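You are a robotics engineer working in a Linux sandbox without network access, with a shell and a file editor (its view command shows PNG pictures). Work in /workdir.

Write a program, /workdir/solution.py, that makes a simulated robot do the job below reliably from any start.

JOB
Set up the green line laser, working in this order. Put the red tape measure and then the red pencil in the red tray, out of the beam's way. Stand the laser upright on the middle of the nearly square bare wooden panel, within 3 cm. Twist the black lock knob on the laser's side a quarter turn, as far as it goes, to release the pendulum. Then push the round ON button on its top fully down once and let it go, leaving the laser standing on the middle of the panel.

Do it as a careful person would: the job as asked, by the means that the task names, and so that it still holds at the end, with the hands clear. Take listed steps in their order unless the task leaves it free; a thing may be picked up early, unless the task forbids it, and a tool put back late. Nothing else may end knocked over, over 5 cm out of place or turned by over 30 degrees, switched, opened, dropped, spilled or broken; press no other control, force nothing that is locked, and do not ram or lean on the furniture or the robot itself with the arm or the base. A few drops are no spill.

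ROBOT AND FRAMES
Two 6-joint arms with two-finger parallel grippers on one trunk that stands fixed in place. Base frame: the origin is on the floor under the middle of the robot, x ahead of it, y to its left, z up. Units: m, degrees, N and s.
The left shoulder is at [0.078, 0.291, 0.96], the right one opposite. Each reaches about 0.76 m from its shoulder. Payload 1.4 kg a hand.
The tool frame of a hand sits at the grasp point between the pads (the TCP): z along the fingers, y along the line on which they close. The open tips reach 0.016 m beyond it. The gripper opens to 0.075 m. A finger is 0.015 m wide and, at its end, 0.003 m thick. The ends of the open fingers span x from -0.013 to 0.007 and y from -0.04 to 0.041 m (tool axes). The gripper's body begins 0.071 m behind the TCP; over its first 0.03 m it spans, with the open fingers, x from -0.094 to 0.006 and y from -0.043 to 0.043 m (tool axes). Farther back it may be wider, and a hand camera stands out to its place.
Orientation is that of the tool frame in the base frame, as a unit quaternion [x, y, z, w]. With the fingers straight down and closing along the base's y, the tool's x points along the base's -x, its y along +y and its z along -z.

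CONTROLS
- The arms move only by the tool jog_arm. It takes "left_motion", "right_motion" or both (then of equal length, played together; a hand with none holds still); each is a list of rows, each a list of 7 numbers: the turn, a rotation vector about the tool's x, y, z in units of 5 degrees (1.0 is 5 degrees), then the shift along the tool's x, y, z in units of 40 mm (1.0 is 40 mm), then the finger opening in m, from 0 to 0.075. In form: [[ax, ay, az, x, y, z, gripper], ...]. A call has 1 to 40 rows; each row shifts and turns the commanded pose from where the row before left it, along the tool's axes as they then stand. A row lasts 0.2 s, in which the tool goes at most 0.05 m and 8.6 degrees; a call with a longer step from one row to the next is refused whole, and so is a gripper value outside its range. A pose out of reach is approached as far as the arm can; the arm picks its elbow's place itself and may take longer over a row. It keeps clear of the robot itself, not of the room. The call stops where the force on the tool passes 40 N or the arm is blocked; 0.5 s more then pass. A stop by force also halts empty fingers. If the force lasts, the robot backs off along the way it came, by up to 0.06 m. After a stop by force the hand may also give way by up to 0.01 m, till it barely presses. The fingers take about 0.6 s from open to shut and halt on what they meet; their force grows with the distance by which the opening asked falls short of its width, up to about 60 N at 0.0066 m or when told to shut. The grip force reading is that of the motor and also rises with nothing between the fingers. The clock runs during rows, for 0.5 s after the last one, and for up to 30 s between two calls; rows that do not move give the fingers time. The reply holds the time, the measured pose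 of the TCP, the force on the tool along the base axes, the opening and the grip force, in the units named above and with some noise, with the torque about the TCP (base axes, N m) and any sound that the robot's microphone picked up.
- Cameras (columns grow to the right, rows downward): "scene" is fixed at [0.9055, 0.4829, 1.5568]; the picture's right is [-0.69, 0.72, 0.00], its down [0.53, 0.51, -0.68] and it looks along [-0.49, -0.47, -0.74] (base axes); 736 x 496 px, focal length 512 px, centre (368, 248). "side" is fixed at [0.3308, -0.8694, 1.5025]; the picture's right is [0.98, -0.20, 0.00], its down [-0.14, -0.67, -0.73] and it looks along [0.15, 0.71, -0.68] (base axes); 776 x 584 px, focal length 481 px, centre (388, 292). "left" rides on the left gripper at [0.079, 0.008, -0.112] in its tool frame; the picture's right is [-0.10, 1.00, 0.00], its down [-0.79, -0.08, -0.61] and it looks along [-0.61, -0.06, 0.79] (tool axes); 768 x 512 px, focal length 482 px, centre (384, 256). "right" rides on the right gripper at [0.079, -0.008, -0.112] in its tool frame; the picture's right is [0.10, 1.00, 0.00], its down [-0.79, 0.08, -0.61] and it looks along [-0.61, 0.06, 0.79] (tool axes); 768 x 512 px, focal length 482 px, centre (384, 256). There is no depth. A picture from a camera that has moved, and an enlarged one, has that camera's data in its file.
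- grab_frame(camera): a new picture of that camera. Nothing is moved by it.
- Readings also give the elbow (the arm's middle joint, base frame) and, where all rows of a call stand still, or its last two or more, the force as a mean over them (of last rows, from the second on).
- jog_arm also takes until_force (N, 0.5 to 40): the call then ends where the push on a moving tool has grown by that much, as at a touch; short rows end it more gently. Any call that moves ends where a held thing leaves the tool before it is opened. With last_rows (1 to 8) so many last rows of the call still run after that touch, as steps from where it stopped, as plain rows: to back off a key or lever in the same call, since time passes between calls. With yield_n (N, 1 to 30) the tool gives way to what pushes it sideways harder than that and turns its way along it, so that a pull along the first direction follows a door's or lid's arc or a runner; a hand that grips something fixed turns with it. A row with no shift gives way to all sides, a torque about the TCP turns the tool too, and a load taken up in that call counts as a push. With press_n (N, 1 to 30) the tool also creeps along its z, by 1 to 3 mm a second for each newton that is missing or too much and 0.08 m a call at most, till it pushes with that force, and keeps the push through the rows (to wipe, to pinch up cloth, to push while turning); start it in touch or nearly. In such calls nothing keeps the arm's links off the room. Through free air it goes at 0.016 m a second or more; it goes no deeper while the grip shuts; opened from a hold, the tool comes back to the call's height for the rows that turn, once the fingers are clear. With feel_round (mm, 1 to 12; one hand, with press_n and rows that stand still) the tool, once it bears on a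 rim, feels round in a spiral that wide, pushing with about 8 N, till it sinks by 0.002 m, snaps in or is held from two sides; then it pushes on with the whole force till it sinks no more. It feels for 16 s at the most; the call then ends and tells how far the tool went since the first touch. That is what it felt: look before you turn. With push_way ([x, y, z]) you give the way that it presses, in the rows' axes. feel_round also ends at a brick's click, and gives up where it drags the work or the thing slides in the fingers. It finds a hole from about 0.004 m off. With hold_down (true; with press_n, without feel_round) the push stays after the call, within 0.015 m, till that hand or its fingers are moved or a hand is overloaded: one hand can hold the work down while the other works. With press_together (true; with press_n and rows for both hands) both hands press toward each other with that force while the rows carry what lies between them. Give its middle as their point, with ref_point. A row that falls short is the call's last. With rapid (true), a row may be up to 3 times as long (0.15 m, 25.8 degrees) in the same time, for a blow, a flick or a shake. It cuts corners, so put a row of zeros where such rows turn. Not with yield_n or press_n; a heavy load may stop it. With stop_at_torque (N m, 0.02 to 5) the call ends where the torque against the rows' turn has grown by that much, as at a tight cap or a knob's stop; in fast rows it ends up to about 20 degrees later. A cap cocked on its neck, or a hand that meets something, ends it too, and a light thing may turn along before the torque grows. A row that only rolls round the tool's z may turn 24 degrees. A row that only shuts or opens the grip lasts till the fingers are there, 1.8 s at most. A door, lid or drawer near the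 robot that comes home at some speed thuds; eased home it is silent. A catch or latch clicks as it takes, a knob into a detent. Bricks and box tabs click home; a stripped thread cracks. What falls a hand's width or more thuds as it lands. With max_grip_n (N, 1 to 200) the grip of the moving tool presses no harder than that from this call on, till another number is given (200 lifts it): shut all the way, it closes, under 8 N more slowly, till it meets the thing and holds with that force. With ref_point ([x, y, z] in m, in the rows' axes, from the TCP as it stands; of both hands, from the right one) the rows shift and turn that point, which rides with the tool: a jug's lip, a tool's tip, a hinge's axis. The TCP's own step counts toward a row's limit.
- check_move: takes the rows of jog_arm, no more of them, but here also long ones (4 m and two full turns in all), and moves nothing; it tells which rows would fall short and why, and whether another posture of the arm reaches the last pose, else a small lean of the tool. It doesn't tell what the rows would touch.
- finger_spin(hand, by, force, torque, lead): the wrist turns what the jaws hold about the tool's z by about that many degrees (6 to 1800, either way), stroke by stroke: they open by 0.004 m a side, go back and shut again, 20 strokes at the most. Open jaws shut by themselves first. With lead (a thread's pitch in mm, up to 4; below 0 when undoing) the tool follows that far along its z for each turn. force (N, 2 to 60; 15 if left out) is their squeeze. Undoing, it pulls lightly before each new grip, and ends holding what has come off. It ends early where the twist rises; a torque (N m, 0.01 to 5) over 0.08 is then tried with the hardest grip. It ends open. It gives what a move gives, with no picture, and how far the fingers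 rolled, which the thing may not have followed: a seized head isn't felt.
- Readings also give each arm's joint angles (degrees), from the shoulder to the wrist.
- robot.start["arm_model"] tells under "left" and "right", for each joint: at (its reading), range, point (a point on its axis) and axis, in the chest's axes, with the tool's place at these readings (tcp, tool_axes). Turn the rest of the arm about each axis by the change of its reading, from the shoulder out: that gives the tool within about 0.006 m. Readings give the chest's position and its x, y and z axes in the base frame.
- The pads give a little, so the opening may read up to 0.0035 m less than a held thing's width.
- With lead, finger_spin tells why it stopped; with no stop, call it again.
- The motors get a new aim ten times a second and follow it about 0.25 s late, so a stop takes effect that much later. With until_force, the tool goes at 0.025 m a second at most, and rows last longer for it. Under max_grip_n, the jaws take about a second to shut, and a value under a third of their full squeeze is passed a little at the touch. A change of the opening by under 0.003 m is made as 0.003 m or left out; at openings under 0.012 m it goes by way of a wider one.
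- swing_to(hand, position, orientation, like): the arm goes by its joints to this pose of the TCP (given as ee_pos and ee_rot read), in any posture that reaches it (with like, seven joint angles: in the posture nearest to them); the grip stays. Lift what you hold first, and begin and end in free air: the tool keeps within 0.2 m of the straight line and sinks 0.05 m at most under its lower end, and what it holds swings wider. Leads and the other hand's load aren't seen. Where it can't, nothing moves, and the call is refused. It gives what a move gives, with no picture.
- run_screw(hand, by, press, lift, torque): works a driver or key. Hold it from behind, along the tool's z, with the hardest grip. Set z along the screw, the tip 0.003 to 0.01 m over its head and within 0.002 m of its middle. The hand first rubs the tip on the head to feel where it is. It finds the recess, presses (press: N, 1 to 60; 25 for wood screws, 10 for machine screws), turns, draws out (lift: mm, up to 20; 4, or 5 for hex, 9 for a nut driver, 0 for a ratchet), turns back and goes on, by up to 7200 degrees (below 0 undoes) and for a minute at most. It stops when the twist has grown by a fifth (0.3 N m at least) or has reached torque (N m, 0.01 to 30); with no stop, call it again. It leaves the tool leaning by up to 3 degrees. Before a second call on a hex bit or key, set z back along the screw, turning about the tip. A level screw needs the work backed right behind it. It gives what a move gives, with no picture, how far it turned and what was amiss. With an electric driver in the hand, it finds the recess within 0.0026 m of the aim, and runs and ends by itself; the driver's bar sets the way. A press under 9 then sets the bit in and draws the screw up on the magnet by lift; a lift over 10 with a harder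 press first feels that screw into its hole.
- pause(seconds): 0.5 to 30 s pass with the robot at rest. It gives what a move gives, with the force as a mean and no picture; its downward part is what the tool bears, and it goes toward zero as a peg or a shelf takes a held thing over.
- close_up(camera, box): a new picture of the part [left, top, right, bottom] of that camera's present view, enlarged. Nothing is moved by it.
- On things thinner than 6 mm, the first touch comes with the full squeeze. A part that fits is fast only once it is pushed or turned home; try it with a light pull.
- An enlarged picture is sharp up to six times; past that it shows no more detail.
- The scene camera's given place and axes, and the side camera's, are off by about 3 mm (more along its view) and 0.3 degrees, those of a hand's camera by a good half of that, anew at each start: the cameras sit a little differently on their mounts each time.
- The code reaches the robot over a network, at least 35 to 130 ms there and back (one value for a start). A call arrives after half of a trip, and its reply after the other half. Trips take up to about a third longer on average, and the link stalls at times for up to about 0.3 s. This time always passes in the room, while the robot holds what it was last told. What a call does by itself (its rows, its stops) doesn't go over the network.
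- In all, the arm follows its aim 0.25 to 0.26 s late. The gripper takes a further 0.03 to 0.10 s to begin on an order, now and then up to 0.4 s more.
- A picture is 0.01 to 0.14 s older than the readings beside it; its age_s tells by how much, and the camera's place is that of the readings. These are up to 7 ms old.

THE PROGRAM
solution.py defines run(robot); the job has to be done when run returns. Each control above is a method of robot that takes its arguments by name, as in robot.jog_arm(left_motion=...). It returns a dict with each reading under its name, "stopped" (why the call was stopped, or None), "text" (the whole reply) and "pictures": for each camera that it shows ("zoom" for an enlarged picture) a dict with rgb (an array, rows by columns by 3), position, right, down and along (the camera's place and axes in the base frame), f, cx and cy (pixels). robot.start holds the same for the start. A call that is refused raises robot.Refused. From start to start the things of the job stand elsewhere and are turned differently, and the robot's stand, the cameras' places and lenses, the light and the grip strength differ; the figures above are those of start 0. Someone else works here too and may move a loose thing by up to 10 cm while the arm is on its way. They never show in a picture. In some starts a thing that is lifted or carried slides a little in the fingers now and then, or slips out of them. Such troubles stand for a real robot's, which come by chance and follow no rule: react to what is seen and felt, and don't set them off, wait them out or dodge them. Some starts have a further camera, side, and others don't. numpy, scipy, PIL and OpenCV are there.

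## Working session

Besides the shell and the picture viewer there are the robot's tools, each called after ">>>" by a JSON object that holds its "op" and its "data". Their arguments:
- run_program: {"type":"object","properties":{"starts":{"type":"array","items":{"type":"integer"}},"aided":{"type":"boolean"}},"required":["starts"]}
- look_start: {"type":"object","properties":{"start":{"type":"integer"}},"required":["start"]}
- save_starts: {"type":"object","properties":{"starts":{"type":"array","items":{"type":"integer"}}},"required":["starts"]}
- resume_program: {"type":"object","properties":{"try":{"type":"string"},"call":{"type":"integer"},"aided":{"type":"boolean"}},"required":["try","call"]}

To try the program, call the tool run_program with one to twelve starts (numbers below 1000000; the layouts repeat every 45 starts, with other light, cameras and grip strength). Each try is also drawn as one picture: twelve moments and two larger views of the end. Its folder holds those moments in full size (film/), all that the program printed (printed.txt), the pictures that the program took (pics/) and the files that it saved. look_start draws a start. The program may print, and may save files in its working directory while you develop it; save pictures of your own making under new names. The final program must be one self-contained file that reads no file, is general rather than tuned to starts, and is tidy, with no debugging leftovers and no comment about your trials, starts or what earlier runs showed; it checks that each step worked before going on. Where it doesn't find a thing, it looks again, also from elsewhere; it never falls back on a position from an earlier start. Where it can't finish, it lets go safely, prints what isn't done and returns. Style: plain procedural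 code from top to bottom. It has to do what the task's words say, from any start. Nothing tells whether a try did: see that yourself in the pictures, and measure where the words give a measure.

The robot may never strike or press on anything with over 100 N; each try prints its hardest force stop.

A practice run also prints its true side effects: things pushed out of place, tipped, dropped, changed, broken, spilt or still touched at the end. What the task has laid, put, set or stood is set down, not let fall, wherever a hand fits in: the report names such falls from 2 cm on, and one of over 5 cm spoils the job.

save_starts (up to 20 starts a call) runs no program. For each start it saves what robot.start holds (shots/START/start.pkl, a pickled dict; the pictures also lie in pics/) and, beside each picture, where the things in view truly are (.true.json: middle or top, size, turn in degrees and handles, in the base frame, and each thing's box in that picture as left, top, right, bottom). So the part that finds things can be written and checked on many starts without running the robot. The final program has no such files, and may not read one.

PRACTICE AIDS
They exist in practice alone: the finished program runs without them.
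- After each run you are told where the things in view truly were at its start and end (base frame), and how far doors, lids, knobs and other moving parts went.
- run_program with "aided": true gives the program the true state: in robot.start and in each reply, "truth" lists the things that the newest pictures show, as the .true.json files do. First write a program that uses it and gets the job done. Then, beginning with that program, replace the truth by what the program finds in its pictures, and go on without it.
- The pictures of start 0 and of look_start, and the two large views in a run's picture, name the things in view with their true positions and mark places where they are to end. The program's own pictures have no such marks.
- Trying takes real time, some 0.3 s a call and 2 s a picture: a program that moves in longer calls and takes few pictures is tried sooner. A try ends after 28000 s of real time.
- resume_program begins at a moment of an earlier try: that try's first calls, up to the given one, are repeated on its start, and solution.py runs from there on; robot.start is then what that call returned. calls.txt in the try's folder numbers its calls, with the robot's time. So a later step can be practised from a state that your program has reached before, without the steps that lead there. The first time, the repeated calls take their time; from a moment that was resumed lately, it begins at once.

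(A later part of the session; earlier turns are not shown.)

```bash
cd /workdir/dev && python an.py 14 | head -120 && wc -l parts/*
```

```text
== 014_start110
   [77] width pencil 0.0107 [-1.6 4.2 -3.7]
   [106] hold 0.88 [ 2. 2.3 2.7 2.5 -2. 0.7] 0.0697
   [144] confirm laser f482 0.56 [ 0.5 1.3 -0.1 0.2] [ 0.5975 -0.0436 0.7386] -74.1
   [147] miss [-4. 4.3 0.1 -0.3 0. -0. ] 73
   [147] confirm laser f482 0.58 [-0.3 -0.2 -0.3 -0.4] [ 0.5972 -0.0438 0.7384] -74.5
   [150] confirm laser f482 0.55 [-0.5 0.6 -0.3 0.1] [ 0.5967 -0.0432 0.7381] -74.4
   [164] confirm laser f482 0.54 [0.4 0.4 0.5 0.1] [ 0.5971 -0.0427 0.7385] -74.2
   tar0.2 per1.1 r1.00 c187 lal1.7 c3 twr0.0 -44 45 c5 prr2.6 pT/-1.7 p1/-2.5 L6.1 c5
== 014_start117
   [8] confirm panel f2385 0.39 [-3.7 2. 0.6 -0.3] [ 0.2924 -0.2893 0.72 ] 45.1
   [19] confirm pencil f2368 0.18 [ -9.8 1.6 0. -10. ] [ 0.6303 -0.2815 0.72 ] -16.6
   [46] miss [ 0.7 -3.3 3.9 0.4 0. -0.1] 126
   [54] confirm tape f482 0.83 [-0.7 -0.3 0. -0.6] [ 0.1815 -0.459 0.72 ] 77.5
   [57] confirm tape f482 0.82 [-0.3 -0.3 0. 0.2] [ 0.1812 -0.4592 0.72 ] 77.7
   [69] confirm tape f482 0.4 [-3.5 -0.9 -3.1 0.5] [ 0.0793 -0.6192 0.724 ] 26.8
   [70] confirm tape f2385 0.0 [ 0. 0. -3.1 0. ] [ 0.0827 -0.6183 0.724 ] 26.3
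   [74] confirm tray f1329 0.54 [ 0. -0. 0. 0.] [ 0.0313 -0.6231 0.72 ] -33.7
   [78] confirm pencil f482 0.35 [ 1. -1.5 0. -0.1] [ 0.2662 -0.4367 0.72 ] -48.7
   [79] confirm tray f1329 0.53 [ 0. -0. 0. -0.] [ 0.0314 -0.6231 0.72 ] -33.7
   [83] confirm pencil f482 0.37 [ 1.3 -1.6 0. 0. ] [ 0.2665 -0.4368 0.72 ] -48.6
   [84] confirm tray f1329 0.54 [0. 0. 0. 0.] [ 0.0314 -0.6231 0.72 ] -33.7
   [88] confirm pencil f482 0.32 [ 1.7 -1. 0. 0.1] [ 0.2669 -0.4361 0.72 ] -48.5
   [89] confirm tray f1329 0.54 [-0. -0. 0. -0.] [ 0.0314 -0.6231 0.72 ] -33.7
   [93] confirm pencil f482 0.31 [ 4.7 -3.9 0. 0.1] [ 0.2699 -0.4391 0.72 ] -48.4
   [94] confirm tray f1329 0.54 [-0. 0. 0. -0.] [ 0.0314 -0.6231 0.72 ] -33.7
   [98] confirm pencil f482 0.4 [ 1.1 -1.8 0. -0.1] [ 0.2662 -0.437 0.72 ] -48.6
   [99] confirm tray f1329 0.53 [-0. -0. 0. 0.] [ 0.0314 -0.6231 0.72 ] -33.7
   [103] confirm pencil f482 0.32 [ 3.8 -4.1 0. 0.1] [ 0.269 -0.4392 0.72 ] -48.5
   [104] confirm tray f1329 0.53 [ 0. 0. 0. -0.] [ 0.0314 -0.6231 0.72 ] -33.7
   [108] confirm pencil f482 0.41 [ 1.4 -1.8 0. -0.1] [ 0.2665 -0.4369 0.72 ] -48.7
   [109] confirm tray f1329 0.54 [0. 0. 0. 0.] [ 0.0314 -0.6231 0.72 ] -33.7
   [113] confirm pencil f482 0.3 [ 1.8 -1.3 0. 0.1] [ 0.267 -0.4364 0.72 ] -48.5
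   tar1.8 per2.2 per2.2 per2.2 per2.2 per2.2 per2.2 per2.2 per2.2
== 014_start133
   [79] width pencil 0.0109 [-3.9 2.3 1. ]
   [135] turned [-3.6 -5.9 4.7 -1. -0.1 -0.3] 0.0075 [-3.1, 0.6, 5.4] [-0.24, 0.33, -0.08]
   [141] miss [ 3.1 4.6 -2.1 0.3 -0.1 -0.7] 46
   tar0.7 per0.5 r1.00 c237 lal0.9 c3 twl0.1 -45 45 c3 prr0.6 pT/-3.6 p1/-4.0 L6.2 c3
== 014_start95
   [66] confirm tape f482 0.77 [ 0.7 -0.1 -1.6 0.4] [ 0.5251 -0.6173 0.724 ] -14.2
   [135] hold 0.62 [-0.2 0.2 -7. -6. -1. 1.5] 0.0698
   [139] hold 0.73 [-0.5 -0.3 9. 2.4 -6.1 -1. ] 0.0698
   [169] miss [-10. -8. 6.1 -0.8 -0.5 -0.6] 29
   tar0.6 per0.5 r1.00 c275 lal2.5 c3 lar1.0 c2 twr0.5 -45 45 c2 prr0.6 pT/-3.5 p1/-4.0 L5.3 c3
== 014_start96
   [46] confirm tape f482 0.79 [-1.4 -0.1 0. 0.4] [ 0.6474 -0.2535 0.72 ] 8.0
   [49] confirm tape f482 0.6 [ 3.8 0.7 0. 88.8] [ 0.6512 -0.2528 0.72 ] 96.8
   [56] confirm tape f482 0.77 [-1.5 -0.5 0. -0.5] [ 0.6472 -0.254 0.72 ] 7.0
   [59] confirm tape f482 0.49 [ 4.2 1.4 0. -17.3] [ 0.6514 -0.2526 0.72 ] -10.3
   [66] confirm tape f482 0.8 [-2. -0.3 0. -0.9] [ 0.6469 -0.2536 0.72 ] 7.0
   [69] confirm tape f482 0.55 [ 4.5 0.8 0. -15.5] [ 0.6514 -0.2528 0.72 ] -8.5
   [76] confirm tape f482 0.76 [-1.5 -0.2 0. -1.7] [ 0.6474 -0.2535 0.72 ] 6.2
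   [79] confirm tape f482 0.53 [ 3.6 0.9 0. -3.3] [ 0.6509 -0.2526 0.72 ] 2.9
   [86] confirm tape f482 0.79 [-1.4 -0.7 0. -0.5] [ 0.6473 -0.2541 0.72 ] 7.1
   [89] confirm tape f482 0.49 [ 3.8 1.5 0. -57.6] [ 0.6511 -0.2527 0.72 ] -50.5
   [99] confirm tape f482 0.6 [ 5.1 0.8 0. 87.5] [ 0.6518 -0.2524 0.72 ] 94.3
   [106] confirm tape f482 0.79 [-1.9 0.2 0. -0.9] [ 0.647 -0.2532 0.72 ] 7.2
   [109] confirm tape f482 0.52 [ 4.3 0.4 0. 73.8] [ 0.6513 -0.2528 0.72 ] 81.0
   [116] confirm tape f482 0.72 [-1.7 -0. 0. -0.9] [ 0.6471 -0.2535 0.72 ] 6.6
   [119] confirm tape f482 0.56 [4.4 0.7 0. 1.1] [ 0.6515 -0.2528 0.72 ] 7.7
   tar0.7 tar0.7 tar0.7 tar0.7 tar0.7 tar0.7 tar0.7 tar0.7
== 014_start97
   [144] miss [13.8 -2.6 -2.9 -1.4 0.1 0.4] 24
   tar0.2 per0.7 r1.00 c251 lal2.8 c3 twl0.2 -44 45 c2 prr0.9 pT/-3.4 p1/-3.6 L5.9 c2
== 014_start98
   [4] confirm tray f1774 0.51 [ -4.3 -11.2 -6.7 -0.2] [ 0.5344 -0.5112 0.72 ] 87.7
   [44] confirm tray f1786 0.54 [ -0.7 -16. 0. -0.4] [ 0.5343 -0.5112 0.72 ] 87.7
   [67] miss [-6.3 -2.2 5. -0.3 -0.2 -0.4] 19
   [67] confirm tape f482 0.66 [ 3.1 -0.6 1.3 1. ] [ 0.504 -0.4707 0.724 ] -76.3
   [130] miss [-1.6 3.5 -4. -0. -0.4 0.2] 53
   [156] miss [ 3.1 0.9 -4.1 -1.2 0.4 -0. ] 30
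   tar0.6 per1.6 r1.00 c275 lal2.6 c7 lar1.4 c7 twr0.5 -45 45 c7 prr0.6 pT/-2.2 p1/-2.5 L7.3 c7
== 014_start99
   [61] confirm tape f482 0.56 [ 5.7 -1.2 -2.1 0.1] [ 0.5141 -0.5609 0.724 ] 82.6
   [62] confirm tape f2114 0.79 [ 4.4 6.5 -2.1 24. ] [ 0.5128 -0.5533 0.724 ] 106.5
   [67] confirm pencil f482 0.51 [2.7 2.9 0. 0.1] [ 0.5335 -0.2645 0.72 ] 53.8
   [70] confirm pencil f482 0.49 [ 0.1 -0.3 0. 0.1] [ 0.5337 -0.2647 0.72 ] 53.9
   [73] confirm pencil f482 0.45 [-0.4 -0.2 0. -0.1] [ 0.5333 -0.265 0.72 ] 53.8
   [80] confirm pencil f482 0.5 [ 2.7 2.1 0. -0.1] [ 0.5334 -0.2655 0.72 ] 53.6
   [83] confirm pencil f482 0.5 [0.2 1.4 0. 0.2] [ 0.5336 -0.2641 0.72 ] 53.8
   [86] confirm pencil f482 0.47 [ 0.1 0.1 0. -0. ] [ 0.5337 -0.264 0.72 ] 53.8
   [93] confirm pencil f482 0.43 [-3. -4.5 0. -0.1] [ 0.5335 -0.2653 0.72 ] 53.8
   [98] confirm pencil f482 0.47 [-0.3 -1.6 0. -0.1] [ 0.5332 -0.2654 0.72 ] 53.6
   [103] confirm pencil f482 0.49 [ 0. -0.8 0. -0.1] [ 0.5334 -0.2647 0.72 ] 53.6
   [106] confirm pencil f482 0.51 [-0.1 0.4 0. 0.1] [ 0.5333 -0.2643 0.72 ] 53.8
   [109] confirm pencil f482 0.45 [-0.1 -0.2 0. 0. ] [ 0.5332 -0.2645 0.72 ] 53.8
   [116] confirm pencil f482 0.42 [-2.3 -2.9 0. -0.1] [ 0.5334 -0.2646 0.72 ] 53.6
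   [121] confirm pencil f482 0.48 [ 0.1 -1.1 0. -0. ] [ 0.5336 -0.2647 0.72 ] 53.7
   [126] confirm pencil f482 0.49 [ 0.1 -0.9 0. -0.1] [ 0.5335 -0.2648 0.72 ] 53.6
   [129] confirm pencil f482 0.47 [-0.3 0.1 0. 0.3] [ 0.5333 -0.2647 0.72 ] 53.9
   tar0.3 per1.4 per1.4 per1.4 per1.4 per1.4 per1.4 per1.4 per1.4
   89 parts/a_base.py
  314 parts/b_see.py
   87 parts/c_cloth.py
  246 parts/d_arm.py
  183 parts/e_plan.py
  388 parts/f_steps.py
 1307 total
```

```bash
cd /workdir/dev && cat parts/a_base.py parts/b_see.py
```

```text
"""Set up the line laser: clear the tape measure and the pencil into the tray, stand the laser
on the panel, free its pendulum and switch it on.

Things are found by fitting their shapes to colour outlines in the pictures. The hands' readings
are corrected by matching the bench cloth's pattern between the hand cameras and the scene camera.
Poses are 4 x 4 matrices in the base frame; a thing's origin is the middle of its foot.
Lengths are in metres, angles in degrees.
"""
from itertools import product
from types import SimpleNamespace

import cv2
import numpy as np
from scipy import ndimage
from scipy.optimize import least_squares
from scipy.spatial import cKDTree
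from scipy.spatial.transform import Rotation

HANDS = ("left", "right")
BENCH_Z = 0.72
PANEL_HEIGHT = 0.018
TRAY_FLOOR = 0.004


class GiveUp(Exception):
    """A step cannot be finished."""


# ---------------------------------------------------------------- poses

def shift(x, y, z):
    x, y, z = np.broadcast_arrays(x, y, z)
    pose = np.tile(np.eye(4), x.shape + (1, 1))
    pose[..., :3, 3] = np.stack([x, y, z], -1)
    return pose


def turn(axis, degrees):
    angle = np.radians(degrees)
    i, j = {"x": (1, 2), "y": (2, 0), "z": (0, 1)}[axis]
    pose = np.tile(np.eye(4), np.shape(angle) + (1, 1))
    pose[..., i, i] = pose[..., j, j] = np.cos(angle)
    pose[..., j, i] = np.sin(angle)
    pose[..., i, j] = -np.sin(angle)
    return pose


def standing(x, y, z, yaw):
    return shift(x, y, z) @ turn("z", yaw)


def nudged(pose, twist):
    """The pose shifted by twist[:3] and turned about its own origin by twist[3:], in base axes."""
    moved = pose.copy()
    moved[:3, 3] += twist[:3]
    moved[:3, :3] = cv2.Rodrigues(np.radians(twist[3:]))[0] @ pose[:3, :3]
    return moved


def twist_between(start, end):
    rotation = Rotation.from_matrix(end[:3, :3] @ start[:3, :3].T)
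    return np.r_[end[:3, 3] - start[:3, 3], rotation.as_rotvec(degrees=True)]


def placed(pose, points):
    return np.asarray(points) @ np.swapaxes(pose[..., :3, :3], -1, -2) + pose[..., None, :3, 3]


def yaw_of(pose):
    return np.degrees(np.arctan2(pose[..., 1, 0], pose[..., 0, 0]))


def tilt_of(pose):
    return np.degrees(np.arccos(np.clip(pose[2, 2], -1, 1)))


def first_of(entry):
    return entry[0]


def wrapped(degrees):
    return (degrees + 180) % 360 - 180


def apart(first, second):
    """Level distance between two poses."""
    return np.linalg.norm(first[..., :2, 3] - second[..., :2, 3], axis=-1)


# ---------------------------------------------------------------- the things' shapes

def combinations(*values):
    return np.array(list(product(*values)))


def discs(x, y, zs, radius):
    angles = np.radians(np.arange(0, 360, 15))
    return np.array([[x + radius * np.cos(a), y + radius * np.sin(a), z] for z in zs for a in angles])


def rounded_box(half_x, half_y, levels, radius):
    """levels: (height, inset) pairs."""
    angles = np.radians(np.arange(0, 91, 22.5))
    return np.array([[sx * (half_x - radius + (radius - inset) * np.cos(a)),
                      sy * (half_y - radius + (radius - inset) * np.sin(a)), z]
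                     for z, inset in levels for a in angles for sx in (1, -1) for sy in (1, -1)])


LASER_LEVELS = [(0.018, 0.0), (0.0873, 0.0), (0.0921, 0.001), (0.0961, 0.0037), (0.0988, 0.0077), (0.0998, 0.0124)]
LASER_MARKS = [
    (discs(0, 0.015, (0.0998, 0.105), 0.0096), (0, 0, 1)),
    (discs(0.012, -0.02, (0.1003,), 0.005), (0, 0, 1)),
    (discs(-0.012, -0.02, (0.1003,), 0.005), (0, 0, 1)),
    (combinations((-0.0286, 0.0286), (-0.0451,), (0.0293, 0.0866)), (0, -1, 0)),
    (combinations((-0.0197, 0.0197), (0.045, 0.046), (0.0403, 0.0842)), (0, 1, 0)),
    (combinations((0.035,), (-0.0247, 0.0247), (0.046, 0.0736)), (1, 0, 0)),
]
KNOB = shift(0, -0.058, 0.058)
LOCKED, FREE = -45, 45
BUTTON = shift(0, 0.015, 0.105)
LETTERING_SKEW = -3
# For each thing: its colour, the convex part that has this colour, marks of other colours on it
# with the way they face, its half extents and height, and the turn after which it looks the same.
THINGS = {
    "tray": SimpleNamespace(colour="red", body=rounded_box(0.125, 0.1, [(0, 0), (0.0465, 0)], 0.0085),
                            marks=[], size=(0.125, 0.1, 0.05), period=180),
    "panel": SimpleNamespace(colour="wood", body=combinations((-0.0894, 0.0894), (-0.0994, 0.0994), (0, 0.0165)),
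                             marks=[], size=(0.09, 0.1, PANEL_HEIGHT), period=180),
    "laser": SimpleNamespace(colour="green", body=rounded_box(0.0349, 0.0448, LASER_LEVELS, 0.0125),
                             marks=LASER_MARKS, size=(0.037, 0.047, 0.106), period=360),
    "tape": SimpleNamespace(colour="red", body=discs(0, 0, (0.035,), 0.0238),
                            marks=[], size=(0.035, 0.035, 0.035), period=20),
    "pencil": SimpleNamespace(colour="red", body=combinations((-0.0775, 0.0775), (-0.0058, 0.0058), (0.0005, 0.007)),
                              marks=[], size=(0.095, 0.006, 0.008), period=180),
}
# Hue, its spread, least saturation, least value, and the mix of r, g and b that measures the colour.
COLOURS = {"red": (-2, 15, 0.36, 0.14, (1, -0.5, -0.5)), "wood": (36, 13, 0.22, 0.25, (0.7, 0.3, -1)),
           "green": (118, 30, 0.22, 0.08, (-0.6, 1, -0.4))}


# ---------------------------------------------------------------- finding things in pictures

def view_of(picture):
    pose = shift(*picture["position"])
    axes = np.array([picture["right"], picture["down"], picture["along"]]).T
    pose[:3, :3] = Rotation.from_matrix(axes).as_matrix()
    rgb = np.asarray(picture["rgb"], np.float32) / 255
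    smooth = cv2.GaussianBlur(rgb, (0, 0), 0.7)
    return SimpleNamespace(rgb=rgb, smooth=smooth, hsv=cv2.cvtColor(smooth, cv2.COLOR_RGB2HSV), pose=pose,
                           f=picture["f"], centre=np.array([picture["cx"], picture["cy"]]) - 0.5,
                           clear=np.ones(rgb.shape[:2], bool))


def project(view, points):
    local = (points - view.pose[:3, 3]) @ view.pose[:3, :3]
    return view.centre + view.f * local[..., :2] / np.maximum(local[..., 2:], 0.01)


def on_level(view, pixels, z):
    """Where the rays through these pixels meet the level z."""
    flat = (np.asarray(pixels, float) - view.centre) / view.f
    rays = np.concatenate([flat, np.ones_like(flat[..., :1])], -1) @ view.pose[:3, :3].T
    return view.pose[:3, 3] + rays * (z - view.pose[2, 3]) / np.minimum(rays[..., 2:], -1e-3)


def pixel_size(view, pose):
    return np.linalg.norm(pose[:3, 3] - view.pose[:3, 3]) / view.f


def colour_mask(view, colour, around=None, area=0):
    """Pixels of this colour, cut where it has faded to half, whether into dark or into light.

    Where an area of it is expected in the mask around, it may be as pale as glare has made it there.
    """
    hue, saturation, value = np.moveaxis(view.hsv, -1, 0)
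    middle, spread, least_saturation, least_value, mix = COLOURS[colour]
    tinted = (np.abs(wrapped(hue - middle)) < spread) & (value > least_value)
    if area:
        typical = np.sort((saturation * tinted)[around])[-int(0.6 * area) - 1]
        least_saturation = np.where(around, np.clip(0.6 * typical, 0.12, least_saturation), least_saturation)
    strength = view.smooth @ np.float32(mix)
    nearby = cv2.dilate(strength * (tinted & (saturation > least_saturation)), np.ones((5, 5)))
    return (nearby > 0) & (strength > nearby / 2)


def hull_of(view, pose, points):
    return cv2.convexHull(project(view, placed(pose, points)).astype(np.float32))[:, 0]


def filled(view, pose, points, margin=0):
    """Mask of the pixels that a convex shape covers."""
    mask = np.zeros(view.rgb.shape[:2], np.uint8)
    outline = np.round(np.clip(hull_of(view, pose, points), -1e4, 1e4)).astype(np.int32)
    cv2.fillConvexPoly(mask, outline, 1)
    if margin:
        cv2.polylines(mask, [outline], True, 1, 2 * int(margin) + 1)
    return mask > 0


def in_sight(view, pixels):
    """Which of these pixels lie in the picture and aren't hidden by the hand."""
    return ndimage.map_coordinates(view.clear, pixels.T[::-1], order=0)


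def outline_points(view, mask, pose):
    """Points on the mask's outline, where it runs smoothly, each with its outward normal."""
    rows, columns = np.nonzero(mask[:, 1:] != mask[:, :-1])
    across = np.c_[columns + 0.5, rows]
    rows, columns = np.nonzero(mask[1:] != mask[:-1])
    points = np.r_[across, np.c_[columns, rows + 0.5]]
    down, right = np.gradient(cv2.GaussianBlur(np.float32(~mask), (0, 0), 0.7))
    blur = max(0.0012 / pixel_size(view, pose), 0.7)
    right, down, size = (ndimage.map_coordinates(cv2.GaussianBlur(layer, (0, 0), blur), points.T[::-1], order=1)
                         for layer in (right, down, np.hypot(right, down)))
    length = np.hypot(right, down) + 1e-9
    return np.c_[points, right / length, down / length][in_sight(view, points) & (length > 0.85 * size)]


def along(corner_points, spacing):
    """Evenly spaced points on the line through these corners."""
    lengths = np.r_[0, np.cumsum(np.linalg.norm(np.diff(corner_points, axis=0), axis=1))]
    marks = np.arange(0, lengths[-1] + 1e-9, spacing)
    return np.array([np.interp(marks, lengths, column) for column in np.transpose(corner_points)]).T


def visible_parts(view, name, pose):
    eye = placed(np.linalg.inv(pose), [view.pose[:3, 3]])[0]
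    facing = [points for points, normal in THINGS[name].marks
              if (eye - points[0]) @ normal > 0.15 * np.linalg.norm(eye)]
    return [THINGS[name].body] + facing


def outline_gaps(view, parts, pose, points):
    """Signed distance in pixels from each point to the nearest outline that faces its way."""
    gaps = []
    for part in parts:
        hull = hull_of(view, pose, part).astype(float)
        sides = np.roll(hull, -1, 0) - hull
        normals = sides[:, ::-1] * (1, -1) / (np.linalg.norm(sides, axis=1, keepdims=True) + 1e-9)
        beyond = points[:, :2] @ normals.T - (hull * normals).sum(1)
        facing = (points[:, 2:] * normals[beyond.argmax(1)]).sum(1) * (1 if part is parts[0] else -1)
        gaps.append(np.where(facing > 0, beyond.max(1), 1000))
    gaps = np.array(gaps)
    return gaps[np.abs(gaps).argmin(0), np.arange(len(points))]


def fit_outline(view, name, pose, points, freedom, widths=(0.006, 0.002, 0.0006)):
    """Move the pose till the thing's outlines lie on the points; freedom is its spread on six axes."""
    points = points[::len(points) // 350 + 1]
    parts = visible_parts(view, name, pose)
    freedom = np.asarray(freedom, float)
    spread = np.diag(freedom)[freedom > 0]

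    def residuals(steps, width):
        gaps = outline_gaps(view, parts, nudged(pose, (steps - 1) @ spread), points) / width
        return np.r_[gaps / np.sqrt(1 + gaps ** 2), steps - 1]

    steps = np.ones(len(spread))
    for width in widths:
        pixels = max(width / pixel_size(view, pose), 1.0)
        steps = least_squares(residuals, steps, args=(pixels,), diff_step=1e-3, max_nfev=15, xtol=1e-3).x
    return nudged(pose, (steps - 1) @ spread)


def match_of(view, name, pose, mask, points):
    """0 to 1: how much of the thing's outline is seen, less any colour that spills over it."""
    parts = visible_parts(view, name, pose)
    slack = max(max(0.0012, 0.018 * THINGS[name].size[1]) / pixel_size(view, pose), 1.3)
    hulls = [np.clip(hull_of(view, pose, part), -2000, 3000) for part in parts]
    expected = np.concatenate([along(np.r_[hull, hull[:1]], 2) for hull in hulls])
    shown = expected[in_sight(view, expected)]
    seen = (cKDTree(points[:, :2]).query(shown)[0] < slack).sum() / max(len(shown), 0.5 * len(expected))
    covered = filled(view, pose, parts[0], slack) & mask
    labels = cv2.connectedComponents(mask.astype(np.uint8))[1]
    touched = np.isin(labels, np.unique(labels[covered]))
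    return seen if THINGS[name].marks else seen * (covered.sum() / max(touched.sum(), 1)) ** 2


def outside_tray(view, name, known):
    """Where a thing can be told by its colour, which the tray may share."""
    if name == "pencil" and "tray" in known:
        return ~filled(view, known["tray"], THINGS["tray"].body, 1 + 0.003 / pixel_size(view, known["tray"]))
    return np.ones_like(view.clear)


def lies_over(known, name, x, y):
    """Whether this place is within the outline of the tray or of the panel."""
    return name in known and (np.abs(placed(np.linalg.inv(known[name]), [[x, y, 0]])[0, :2])
                              < THINGS[name].size[:2]).all()


def support_z(known, name, x, y):
    """Height of what a thing stands on at this place."""
    for support, height in (("panel", PANEL_HEIGHT), ("tray", TRAY_FLOOR)):
        if name not in ("panel", "tray") and lies_over(known, support, x, y):
            return BENCH_Z + height
    return BENCH_Z


def resting(known, name, pose):
    return standing(*pose[:2, 3], support_z(known, name, *pose[:2, 3]), yaw_of(pose))


def lettering_yaw(view, pose):
    """The tape measure's turn, from the white lettering on its red disc."""
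    disc = filled(view, pose, discs(0, 0, (0.035,), 0.02)) & view.clear
    if disc.sum() < 20:
        return yaw_of(pose)
    paleness = view.smooth[..., 1][disc]
    pale = paleness >= (np.median(paleness) + np.percentile(paleness, 98)) / 2
    spots = on_level(view, np.argwhere(disc)[pale, ::-1], pose[2, 3] + 0.035)[:, :2]
    spots -= spots.mean(0)
    x, y = np.linalg.eigh(spots.T @ spots)[1][:, 1]
    return yaw_of(pose) + wrapped(2 * (np.degrees(np.arctan2(y, x)) - LETTERING_SKEW - yaw_of(pose))) / 2


def refine(view, name, known, pose, freedom=(0.02, 0.02, 0, 0, 0, 10)):
    """Fit the thing close to where it is expected: (match, pose)."""
    allowed = outside_tray(view, name, known)
    around = filled(view, pose, THINGS[name].body, 0.012 / pixel_size(view, pose)) & allowed
    area = (filled(view, pose, THINGS[name].body) & allowed & view.clear).sum()
    mask = colour_mask(view, THINGS[name].colour, around, area) & allowed
    count, labels = cv2.connectedComponents(mask.astype(np.uint8))
    near = np.bincount(labels[mask & around], minlength=count)
    likely = near > 0.03 * area
    if name == "tape":
        likely &= np.bincount(labels.ravel()) < 2 * area
    mask = likely[labels]
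    points = outline_points(view, mask if THINGS[name].marks else ndimage.binary_fill_holes(mask), pose)
    if len(points) < 20:
        return 0.0, pose
    fits = [fit_outline(view, name, pose, points, freedom, widths + (0.002, 0.0006)) for widths in ((), (0.015, 0.005))]
    match, pose = max(((match_of(view, name, fit, mask, points), fit) for fit in fits), key=first_of)
    return match, standing(*pose[:3, 3], lettering_yaw(view, pose)) if name == "tape" else pose


def search(view, name, known):
    """Fit the thing to each likely patch of its colour: a list of (match, pose), best first."""
    thing = THINGS[name]
    middle_z = (thing.body[:, 2].min() + thing.body[:, 2].max()) / 2
    mask = colour_mask(view, thing.colour) & outside_tray(view, name, known)
    _, labels, stats, middles = cv2.connectedComponentsWithStats(mask.astype(np.uint8))
    found = []
    for label in np.argsort(-stats[1:, cv2.CC_STAT_AREA])[:25] + 1:
        x, y, _ = on_level(view, middles[label], BENCH_Z + middle_z)
        z = support_z(known, name, x, y)
        x, y, _ = on_level(view, middles[label], z + middle_z)
        guesses = standing(x, y, z, np.arange(0, thing.period, 20))
        areas = [cv2.contourArea(hull_of(view, guess, thing.body)) for guess in guesses]
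        if np.hypot(x, y) > 1.1 or not 0.25 * min(areas) < stats[label, cv2.CC_STAT_AREA] < 1.6 * max(areas):
            continue
        blob = labels == label
        points = outline_points(view, blob if thing.marks else ndimage.binary_fill_holes(blob), guesses[0])
        if len(points) < 20:
            continue
        rough = [fit_outline(view, name, guess, points[::len(points) // 120 + 1], (0.05, 0.05, 0, 0, 0, 30),
                             (0.015, 0.004)) for guess in guesses]
        rough.sort(key=lambda pose: -match_of(view, name, pose, blob, points))
        fine = [fit_outline(view, name, pose, points, (0.02, 0.02, 0.002, 0, 0, 10)) for pose in rough[:3]]
        found.append(max(((match_of(view, name, pose, blob, points), pose) for pose in fine), key=first_of))
    return sorted(found, key=first_of, reverse=True)


def brightness_at(view, points):
    return ndimage.map_coordinates(view.smooth.mean(2), project(view, points).T[::-1], order=1)


def ridge_in_tray(view, tray):
    """How clearly a ridge like the pencil shows on the tray's floor, where its colour doesn't set it off."""
    floor, rim = (filled(view, tray, rounded_box(0.116, 0.091, [(z, 0)], 0.01)) for z in (TRAY_FLOOR, 0.05))
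    usable = ndimage.binary_erosion(floor & rim & view.clear & (view.hsv[..., 1] > 0.3), iterations=2)
    steps = np.arange(-0.13, 0.13, 0.001)
    points = placed(tray, combinations(steps, steps, (TRAY_FLOOR + 0.007,)))
    patch = np.log(brightness_at(view, points) + 0.03).reshape(len(steps), -1)
    usable = ndimage.map_coordinates(usable, project(view, points).T[::-1], order=0).reshape(patch.shape)
    scores = []
    for angle in np.arange(0, 180, 1.5):
        warp = cv2.getRotationMatrix2D((len(steps) / 2,) * 2, angle, 1)
        turned, valid = (cv2.warpAffine(np.float32(layer), warp, patch.shape) for layer in (patch, usable))
        slopes = cv2.blur(np.clip(np.gradient(turned, axis=1), -0.04, 0.04) * (valid > 0.99), (1, 80)) / 0.04
        rise, fall = (ndimage.maximum_filter1d(sign * slopes, 5) for sign in (1, -1))
        scores.append(np.minimum(rise[:, :-11], fall[:, 11:]).max())
    print('ridge', max(scores))  # dev
    return max(scores)


def fin_angle(view, laser):
    """The turn of the knob's fin from upright, by the way that most edges on it run."""
    steps = np.linspace(-0.01, 0.01, 81)
    points = combinations(steps, (-0.007,), steps)
    along_x, along_z = np.gradient(brightness_at(view, placed(laser @ KNOB, points)).reshape(81, 81))
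    strength = np.hypot(along_x, along_z) * (np.hypot(steps[:, None], steps) < 0.008)
    angles = np.arange(-90, 90)
    skew = np.arctan2(-along_z, along_x)[..., None] - np.radians(angles)
    return angles[(strength[..., None] * np.cos(skew) ** 60).sum((0, 1)).argmax()]


def lamp_is_lit(view, laser):
    """Whether the power lamp is much brighter than the dark lamp beside it."""
    lamp, other = (np.median(brightness_at(view, placed(laser, discs(x, -0.02, (0.1003,), 0.0015))))
                   for x in (-0.012, 0.012))
    print('lamp', round(lamp, 2), round(other, 2))  # dev
    return lamp > 1.5 * other
```

```bash
cd /workdir/dev && cat parts/c_cloth.py parts/d_arm.py
```

```text
# ---------------------------------------------------------------- placing a camera by the cloth's pattern

CELL = 0.001
MAP_CORNER = np.array([-0.3, -1.1])
MAP_CELLS = (1500, 2000)


def lens_of(view):
    return np.array([[view.f, 0, view.centre[0]], [0, view.f, view.centre[1]], [0, 0, 1]])


def cell_place(cells):
    flat = MAP_CORNER + CELL * np.asarray(cells, float)
    return np.concatenate([flat, np.full_like(flat[..., :1], BENCH_Z)], -1)


def pattern_of(view, corner, size):
    """The cloth's fine pattern, as seen from straight above, in a window of the map; and where it is seen."""
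    to_ray = np.c_[[0, CELL, 0], [CELL, 0, 0], cell_place(corner) - view.pose[:3, 3]]
    warp = lens_of(view) @ view.pose[:3, :3].T @ to_ray
    grey = np.float32(view.clear & (view.hsv[..., 1] < 0.3))
    layers = np.dstack([np.log(view.smooth.mean(2) + 0.03), grey])
    layers = cv2.warpPerspective(layers, warp, size[::-1], flags=cv2.INTER_LINEAR | cv2.WARP_INVERSE_MAP)
    seen = cv2.erode(np.float32(layers[..., 1] > 0.5), np.ones((5, 5)))
    fine, coarse = (cv2.GaussianBlur(layers[..., 0] * seen, (0, 0), width)
                    / (cv2.GaussianBlur(seen, (0, 0), width) + 1e-4) for width in (1.2, 5))
    pattern = (fine - coarse) * seen
    return pattern / (np.sqrt(cv2.GaussianBlur(pattern ** 2, (0, 0), 6)) + 0.01), seen


def map_cloth(job):
    """Map the cloth round the things from enlarged parts of the scene camera's view."""
    view = view_of(job.robot.start["pictures"]["scene"])
    height, width = view.clear.shape
    total, count = np.zeros((2,) + MAP_CELLS, np.float32)
    for left, top in product(range(4), repeat=2):
        box = np.array([left * width, top * height, (left + 1) * width, (top + 1) * height]) // 4
        places = on_level(view, combinations(np.linspace(*box[::2], 4), np.linspace(*box[1::2], 4), [0])[:, :2], BENCH_Z)
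        if min(np.linalg.norm(places - pose[:3, 3], axis=1).min() for pose in job.known.values()) < 0.2:
            part = view_of(job.robot.close_up(camera="scene", box=box.tolist())["pictures"]["zoom"])
            pattern, seen = pattern_of(part, (0, 0), MAP_CELLS)
            total += pattern
            count += seen
    job.cloth = total / np.maximum(count, 1)


def peak_of(scores):
    """(score, place to a fraction of a cell) of the highest score, which may not lie on the rim."""
    i, j = np.unravel_index(scores.argmax(), scores.shape)
    if min(i, j) == 0 or max(i, j) == len(scores) - 1:
        return 0.0, None
    before, after = scores[[i - 1, i], [j, j - 1]], scores[[i + 1, i], [j, j + 1]]
    return scores[i, j], (i, j) + (before - after) / (2 * (before + after - 2 * scores[i, j]) - 1e-9)


def locate(cloth, view):
    """Correct the view's pose by matching patches of the cloth with the map: the number that agree, or 0."""
    for reach, half, slack in ((55, 24, 3.0), (6, 16, 1.2)):
        ahead = on_level(view, view.centre, BENCH_Z) - view.pose[:3, 3]
        middle = view.pose[:3, 3] + ahead * min(1, 0.3 / np.linalg.norm(ahead))
        corner = np.clip((middle[:2] - MAP_CORNER) // CELL - 300, 90, np.subtract(MAP_CELLS, 690)).astype(int)
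        pattern, seen = pattern_of(view, corner, (600, 600))
        pixels, places = [], []
        for i, j in product(range(half, 600 - half, 16), repeat=2):
            patch = np.s_[i - half:i + half, j - half:j + half]
            if seen[patch].mean() < 0.8:
                continue
            top, left = corner + (i, j) - half - reach
            around = cloth[top:top + 2 * (half + reach), left:left + 2 * (half + reach)]
            score, offset = peak_of(cv2.matchTemplate(around, pattern[patch], cv2.TM_CCOEFF_NORMED))
            if score > 0.4:
                pixels.append(project(view, cell_place(corner + (i, j))))
                places.append(cell_place(corner + (i, j) + offset - reach))
        if len(places) < 20:
            return 0
        pixels, places = np.array(pixels), np.array(places)
        agree = cv2.findHomography(places[:, :2], pixels, cv2.RANSAC, slack)[1].ravel() > 0
        if agree.sum() < 15 or np.linalg.eigvalsh(np.cov(places[agree, :2].T))[0] < 0.012 ** 2:
            return 0
        guess = np.linalg.inv(view.pose)
        _, turned, moved = cv2.solvePnP(places[agree], pixels[agree], lens_of(view), None,
                                        cv2.Rodrigues(guess[:3, :3])[0], guess[:3, 3:].copy(), True)
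        view.pose = np.linalg.inv(nudged(shift(*moved.ravel()), np.r_[0, 0, 0, np.degrees(turned.ravel())]))
    print('  located', agree.sum(), 'of', len(agree))  # dev
    return agree.sum()


# ---------------------------------------------------------------- the arms' geometry

SHOULDERS = {"left": (0.06, 0.3, 0.96), "right": (0.06, -0.3, 0.96)}
SHOULDER_LINK, UPPER_ARM, WRIST_LINK = 0.02, 0.264, 0.074
FOREARM = (0.245, 0, 0.06)
WRIST_TO_TOOL = (0.044, 0, 0.1663)
OPEN = 0.075
# By joint: heading, shoulder, elbow, and the wrist's pitch, yaw and roll.
LOWEST = np.array([-110, -60, 33, -84, -82, -112])
HIGHEST = np.array([110, 110, 160, 84, 82, 112])
COMFORT = np.array([20, 20, 30, 15, 25, 15])
FRICTION_LAG = np.array([0.18, 0.72, 0.4, 0.25, 0.32, 0.33])
RAISING = np.array([0, -1, 0.6, 0, 0, 0])
PARKED = {"left": np.array([25, -15, 105, 75, 0, 0]), "right": np.array([-25, -15, 105, 75, 0, 0])}
# The edge of an open finger as its hand's camera sees it, in the tool's frame.
FINGER_EDGE = np.array([[-42.5, 37.9, -34.8], [-17.2, 37.2, 0], [-4.4, 37, 13.3], [5.1, 37.4, 14.9],
                        [6.7, 39.7, 14], [5.1, 45.6, -11.7]]) / 1000


def forward(hand, joints):
    heading, shoulder, elbow, pitch, yaw, roll = np.moveaxis(joints, -1, 0)
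    return (standing(*SHOULDERS[hand], heading) @ shift(SHOULDER_LINK, 0, 0) @ turn("y", shoulder)
            @ shift(0, 0, UPPER_ARM) @ turn("y", elbow - 90) @ shift(*FOREARM) @ turn("y", pitch - 90)
            @ shift(0, 0, -WRIST_LINK) @ turn("x", yaw) @ turn("z", roll) @ turn("y", 180) @ shift(*WRIST_TO_TOOL))


def inverse(hand, pose):
    """Joint angles for a tool pose; beyond reach, the elbow comes out straight."""
    x, y, z = np.moveaxis(pose[..., :3, 3] - pose[..., :3, :3] @ WRIST_TO_TOOL - SHOULDERS[hand], -1, 0)
    heading = np.arctan2(y, x)
    axes = turn("z", -np.degrees(heading))[..., :3, :3] @ pose[..., :3, :3] * (-1, 1, -1)
    slope = np.arctan2(axes[..., 0, 2], axes[..., 2, 2])
    out, up = np.hypot(x, y) - SHOULDER_LINK + WRIST_LINK * np.sin(slope), z + WRIST_LINK * np.cos(slope)
    forearm = np.linalg.norm(FOREARM)
    bend = np.arccos(np.clip((out ** 2 + up ** 2 - UPPER_ARM ** 2 - forearm ** 2) / (2 * UPPER_ARM * forearm), -1, 1))
    shoulder = np.arctan2(out, up) - np.arctan2(forearm * np.sin(bend), UPPER_ARM + forearm * np.cos(bend))
    elbow = bend + np.arctan2(FOREARM[2], FOREARM[0])
    return np.degrees(np.stack([heading, shoulder, elbow, slope + np.pi - shoulder - elbow,
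                                -np.arcsin(np.clip(axes[..., 1, 2], -1, 1)),
                                np.arctan2(axes[..., 1, 0], axes[..., 1, 1])], -1))


def jacobian(hand, joints):
    poses = forward(hand, joints + np.r_[np.zeros((1, 6)), 0.01 * np.eye(6)])
    return np.array([twist_between(poses[0], pose) for pose in poses[1:]]).T / 0.01


def finger_points(opening):
    """Corners of the finger on the tool's +y side."""
    return np.array([[-0.005, 0, 0.014], [0.006, 0, 0.015], [-0.005, 0.003, 0.014], [0.006, 0.003, 0.015],
                     [-0.018, 0, 0], [-0.018, 0.006, 0], [-0.045, 0, -0.035], [-0.045, 0.016, -0.035],
                     [0.006, 0.016, -0.035], [0.006, 0, -0.06], [0.006, 0.025, -0.06],
                     [-0.07, 0, -0.06], [-0.07, 0.025, -0.06]]) + (0, opening / 2, 0)


# ---------------------------------------------------------------- where the hands truly are

OFFSET_SPREAD = np.array([1, 1.2, 1.2, 3, 1.5, 3])
FRAME_SPREAD = np.array([0.012, 0.012, 0.005, 0.3, 0.3, 0.5])
LOCAL_SPREAD = np.array([0.0012, 0.0012, 0.0012, 0.25, 0.25, 0.25])
SIGHTING_NOISE = np.array([0.0007, 0.0007, 0.0007, 0.2, 0.2, 0.2])


def read_pose(reply, hand):
    pose = shift(*reply[hand + "_ee_pos"])
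    pose[:3, :3] = Rotation.from_quat(reply[hand + "_ee_rot"]).as_matrix()
    return pose


def new_arm(robot, hand):
    """joints and command are as the motors read them; offsets, sightings and weights correct them."""
    pose = read_pose(robot.start, hand)
    mount = np.linalg.inv(pose) @ view_of(robot.start["pictures"][hand]).pose
    joints = inverse(hand, pose)
    return SimpleNamespace(robot=robot, name=hand, joints=joints, command=joints, way=np.zeros(6),
                           opening=OPEN, width=OPEN, clicks=0, given_mount=mount, mount=mount, edges=0,
                           offsets=np.zeros(6), sightings=[], postures=np.zeros((0, 6)), weights=np.zeros((0, 6)))


def likeness(postures, others):
    return np.exp(-((postures[..., None, :] - others) ** 2).sum(-1) / (2 * 20 ** 2))


def frame_error(arm):
    return FRAME_SPREAD ** 2 * arm.weights.sum(0)


def error_at(arm, posture):
    return frame_error(arm) + LOCAL_SPREAD ** 2 * (likeness(posture, arm.postures) @ arm.weights)


def learn_errors(arm):
    """Explain all sightings of the camera by joint offsets, a frame error and smooth local errors."""
    read, cameras, noise = map(np.array, zip(*arm.sightings))
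    tools = cameras @ np.linalg.inv(arm.mount)
    for _ in range(2):
        arm.postures = read + arm.offsets
        slopes = np.concatenate([jacobian(arm.name, posture) for posture in arm.postures])
        misses = np.concatenate([twist_between(*pair) for pair in zip(forward(arm.name, arm.postures), tools)])
        covariance = (slopes * OFFSET_SPREAD ** 2 @ slopes.T
                      + np.kron(np.ones((len(read), len(read))), np.diag(FRAME_SPREAD ** 2))
                      + np.kron(likeness(arm.postures, arm.postures), np.diag(LOCAL_SPREAD ** 2))
                      + np.diag(noise.ravel() ** 2))
        weights = np.linalg.solve(covariance, misses + slopes @ arm.offsets)
        arm.offsets = OFFSET_SPREAD ** 2 * (slopes.T @ weights)
        arm.weights = weights.reshape(-1, 6)


def tool_pose(arm):
    posture = arm.joints + arm.offsets
    return nudged(forward(arm.name, posture), error_at(arm, posture))


def rough_postures(arm, poses):
    return inverse(arm.name, shift(*-frame_error(arm)[:3]) @ poses)


def posture_for(arm, pose):
    return inverse(arm.name, nudged(pose, -error_at(arm, rough_postures(arm, pose))))


def learn_mount(arm, view):
    """Find how the camera sits on the hand from the open fingers' edges, summed over all pictures."""
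    brightness = np.log(view.smooth.mean(2) + 0.05)
    arm.edges = arm.edges + np.minimum(np.hypot(*np.gradient(brightness)), 0.08)
    edge = along(FINGER_EDGE, 0.001)
    steps = np.arange(-0.004, 0.0041, 0.00025)
    moves = combinations(steps, steps, steps[::2] * 1.5)
    lens = SimpleNamespace(pose=arm.given_mount, f=view.f, centre=view.centre)
    pixels = project(lens, np.r_[edge, edge * (1, -1, 1)] - moves[:, None] @ arm.given_mount[:3, :3].T)
    scores = ndimage.map_coordinates(cv2.GaussianBlur(arm.edges, (0, 0), 0.7), pixels.T[::-1], order=1).mean(0)
    best = moves[np.argmax(scores * np.exp(-((moves / (0.015, 0.015, 0.015)) ** 2).sum(1)))]
    arm.mount = arm.given_mount @ shift(*best)
    print('  mount', best * 1000)  # dev


def hand_view(job, arm):
    """A picture from the hand's camera, which also corrects the arm's readings where the cloth shows."""
    jog(arm, [], rest=1)
    view = view_of(arm.robot.grab_frame(camera=arm.name)["pictures"][arm.name])
    if arm.width > OPEN - 0.0005:
        learn_mount(arm, view)
    tool = tool_pose(arm)
    view.pose = expected = tool @ arm.mount
    view.clear[int(0.74 * len(view.clear)):] = False
    for side in (1, -1):
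        view.clear &= ~filled(view, tool, finger_points(arm.width) * (1, side, 1), 6)
    support = arm.opening > 0 and job.cloth is not None and locate(job.cloth, view)
    if support:
        miss = twist_between(expected, view.pose)
        print('  miss', np.round(twist_between(tool, view.pose @ np.linalg.inv(arm.mount)) * [1000, 1000, 1000, 1, 1, 1], 1), support)  # dev
        if np.linalg.norm(miss[:3]) < 0.06 and np.linalg.norm(miss[3:]) < 10:
            arm.sightings.append((arm.joints, view.pose, SIGHTING_NOISE * max(70 / support, 1) ** 2))
    if arm.sightings:
        learn_errors(arm)
    view.pose = tool_pose(arm) @ arm.mount
    return view


# ---------------------------------------------------------------- moving

def steps_between(hand, start, end, pace):
    """Postures from start to end, about pace metres apart."""
    poses = forward(hand, np.linspace(start, end, 5))
    twists = np.array([twist_between(*pair) for pair in zip(poses, poses[1:])])
    size = max(np.linalg.norm(twists[:, :3], axis=1).max(), np.linalg.norm(twists[:, 3:], axis=1).max() / 190)
    return list(np.linspace(start, end, int(4 * size / pace) + 2)[1:])


def play(arm, commands, **options):
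    """Command the motors to these angles, a row for each. Tells whether the arm got to the end."""
    for first in range(0, len(commands), 40):
        batch = commands[first:first + 40]
        poses = forward(arm.name, np.array([arm.command, *batch]))
        rows = [[*Rotation.from_matrix(step[:3, :3]).as_rotvec(degrees=True) / 5, *step[:3, 3] / 0.04, arm.opening]
                for step in np.linalg.inv(poses[:-1]) @ poses[1:]]
        reply = arm.robot.jog_arm(**{arm.name + "_motion": np.round(rows, 5).tolist()}, **options)
        arm.joints = inverse(arm.name, read_pose(reply, arm.name))
        arm.command = batch[-1]
        arm.width = reply[arm.name + "_grip_width"]
        arm.clicks += "click" in str(reply.get("heard"))
        arm.reply = reply  # dev
        _state.lags.append((arm.name, arm.joints + arm.offsets, arm.command - arm.joints, arm.way, arm.width, arm.opening, len(_state.w.log) - 1, len(commands), bool(reply["stopped"])))  # dev
        if reply.get("heard"): print('  HEARD', reply["heard"])  # dev
        if reply["stopped"] or "out of reach" in reply["text"]:
            print('  STOP', reply["stopped"], "out of reach" in reply["text"], reply[arm.name + "_wrist_force"], np.round(arm.joints + arm.offsets))  # dev
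            arm.command, arm.way = arm.joints, np.zeros(6)
            return False
    return True


def jog(arm, postures, pace=0.03, rest=0):
    """Move through true postures, leading each joint by its friction and by the strain of the load."""
    strain = np.clip(arm.command - arm.joints - FRICTION_LAG * arm.way, -4, 4)
    joints, commands = arm.joints, [arm.command]
    for posture in postures:
        for step in steps_between(arm.name, joints, posture - arm.offsets, pace):
            arm.way = np.clip(arm.way + (step - joints) / 0.12, -1, 1)
            joints = step
            commands += steps_between(arm.name, commands[-1], joints + strain + FRICTION_LAG * arm.way, 0.04)
    return play(arm, commands[1:] + commands[-1:] * rest)


def relax(arm):
    """Take the strain off the arm, so that it neither bears nor presses on what it touches."""
    play(arm, steps_between(arm.name, arm.command, arm.joints + FRICTION_LAG * arm.way, 0.005))


def follow(arm, poses, pace=0.015):
    return jog(arm, [posture_for(arm, pose) for pose in poses], pace)


def glide(arm, goal, pace=0.015):
    """Move the tool in a straight line."""
    start = tool_pose(arm)
    twist = twist_between(start, goal)
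    count = int(max(np.linalg.norm(twist[:3]) / 0.015, np.linalg.norm(twist[3:]) / 4)) + 1
    return follow(arm, [nudged(start, twist * k / count) for k in range(1, count + 1)], pace)


def miss_of(arm, goal):
    """How far the tool is from the goal, along the goal's axes."""
    return (np.linalg.inv(goal) @ tool_pose(arm))[:3, 3]


def settle(arm, goal, tolerance, tries=5):
    """Take out what friction and load have left of the way to the goal. Tells whether nothing is in the way."""
    unyielded = np.zeros(3)
    for _ in range(tries):
        print('   settle', np.round(miss_of(arm, goal) * 1000, 1), np.round(posture_for(arm, goal) - arm.joints - arm.offsets, 2))  # dev
        if (np.abs(miss_of(arm, goal)) < tolerance).all():
            break
        free = follow(arm, [goal])
        unyielded += miss_of(arm, goal)
        if not free or np.linalg.norm(unyielded) > 0.016:
            print('BLOCKED', (unyielded * 1000).round(1))  # dev
            return False
    return True


def set_fingers(arm, opening):
    if opening != arm.opening:
        arm.opening = opening
        jog(arm, [], rest=4)
```

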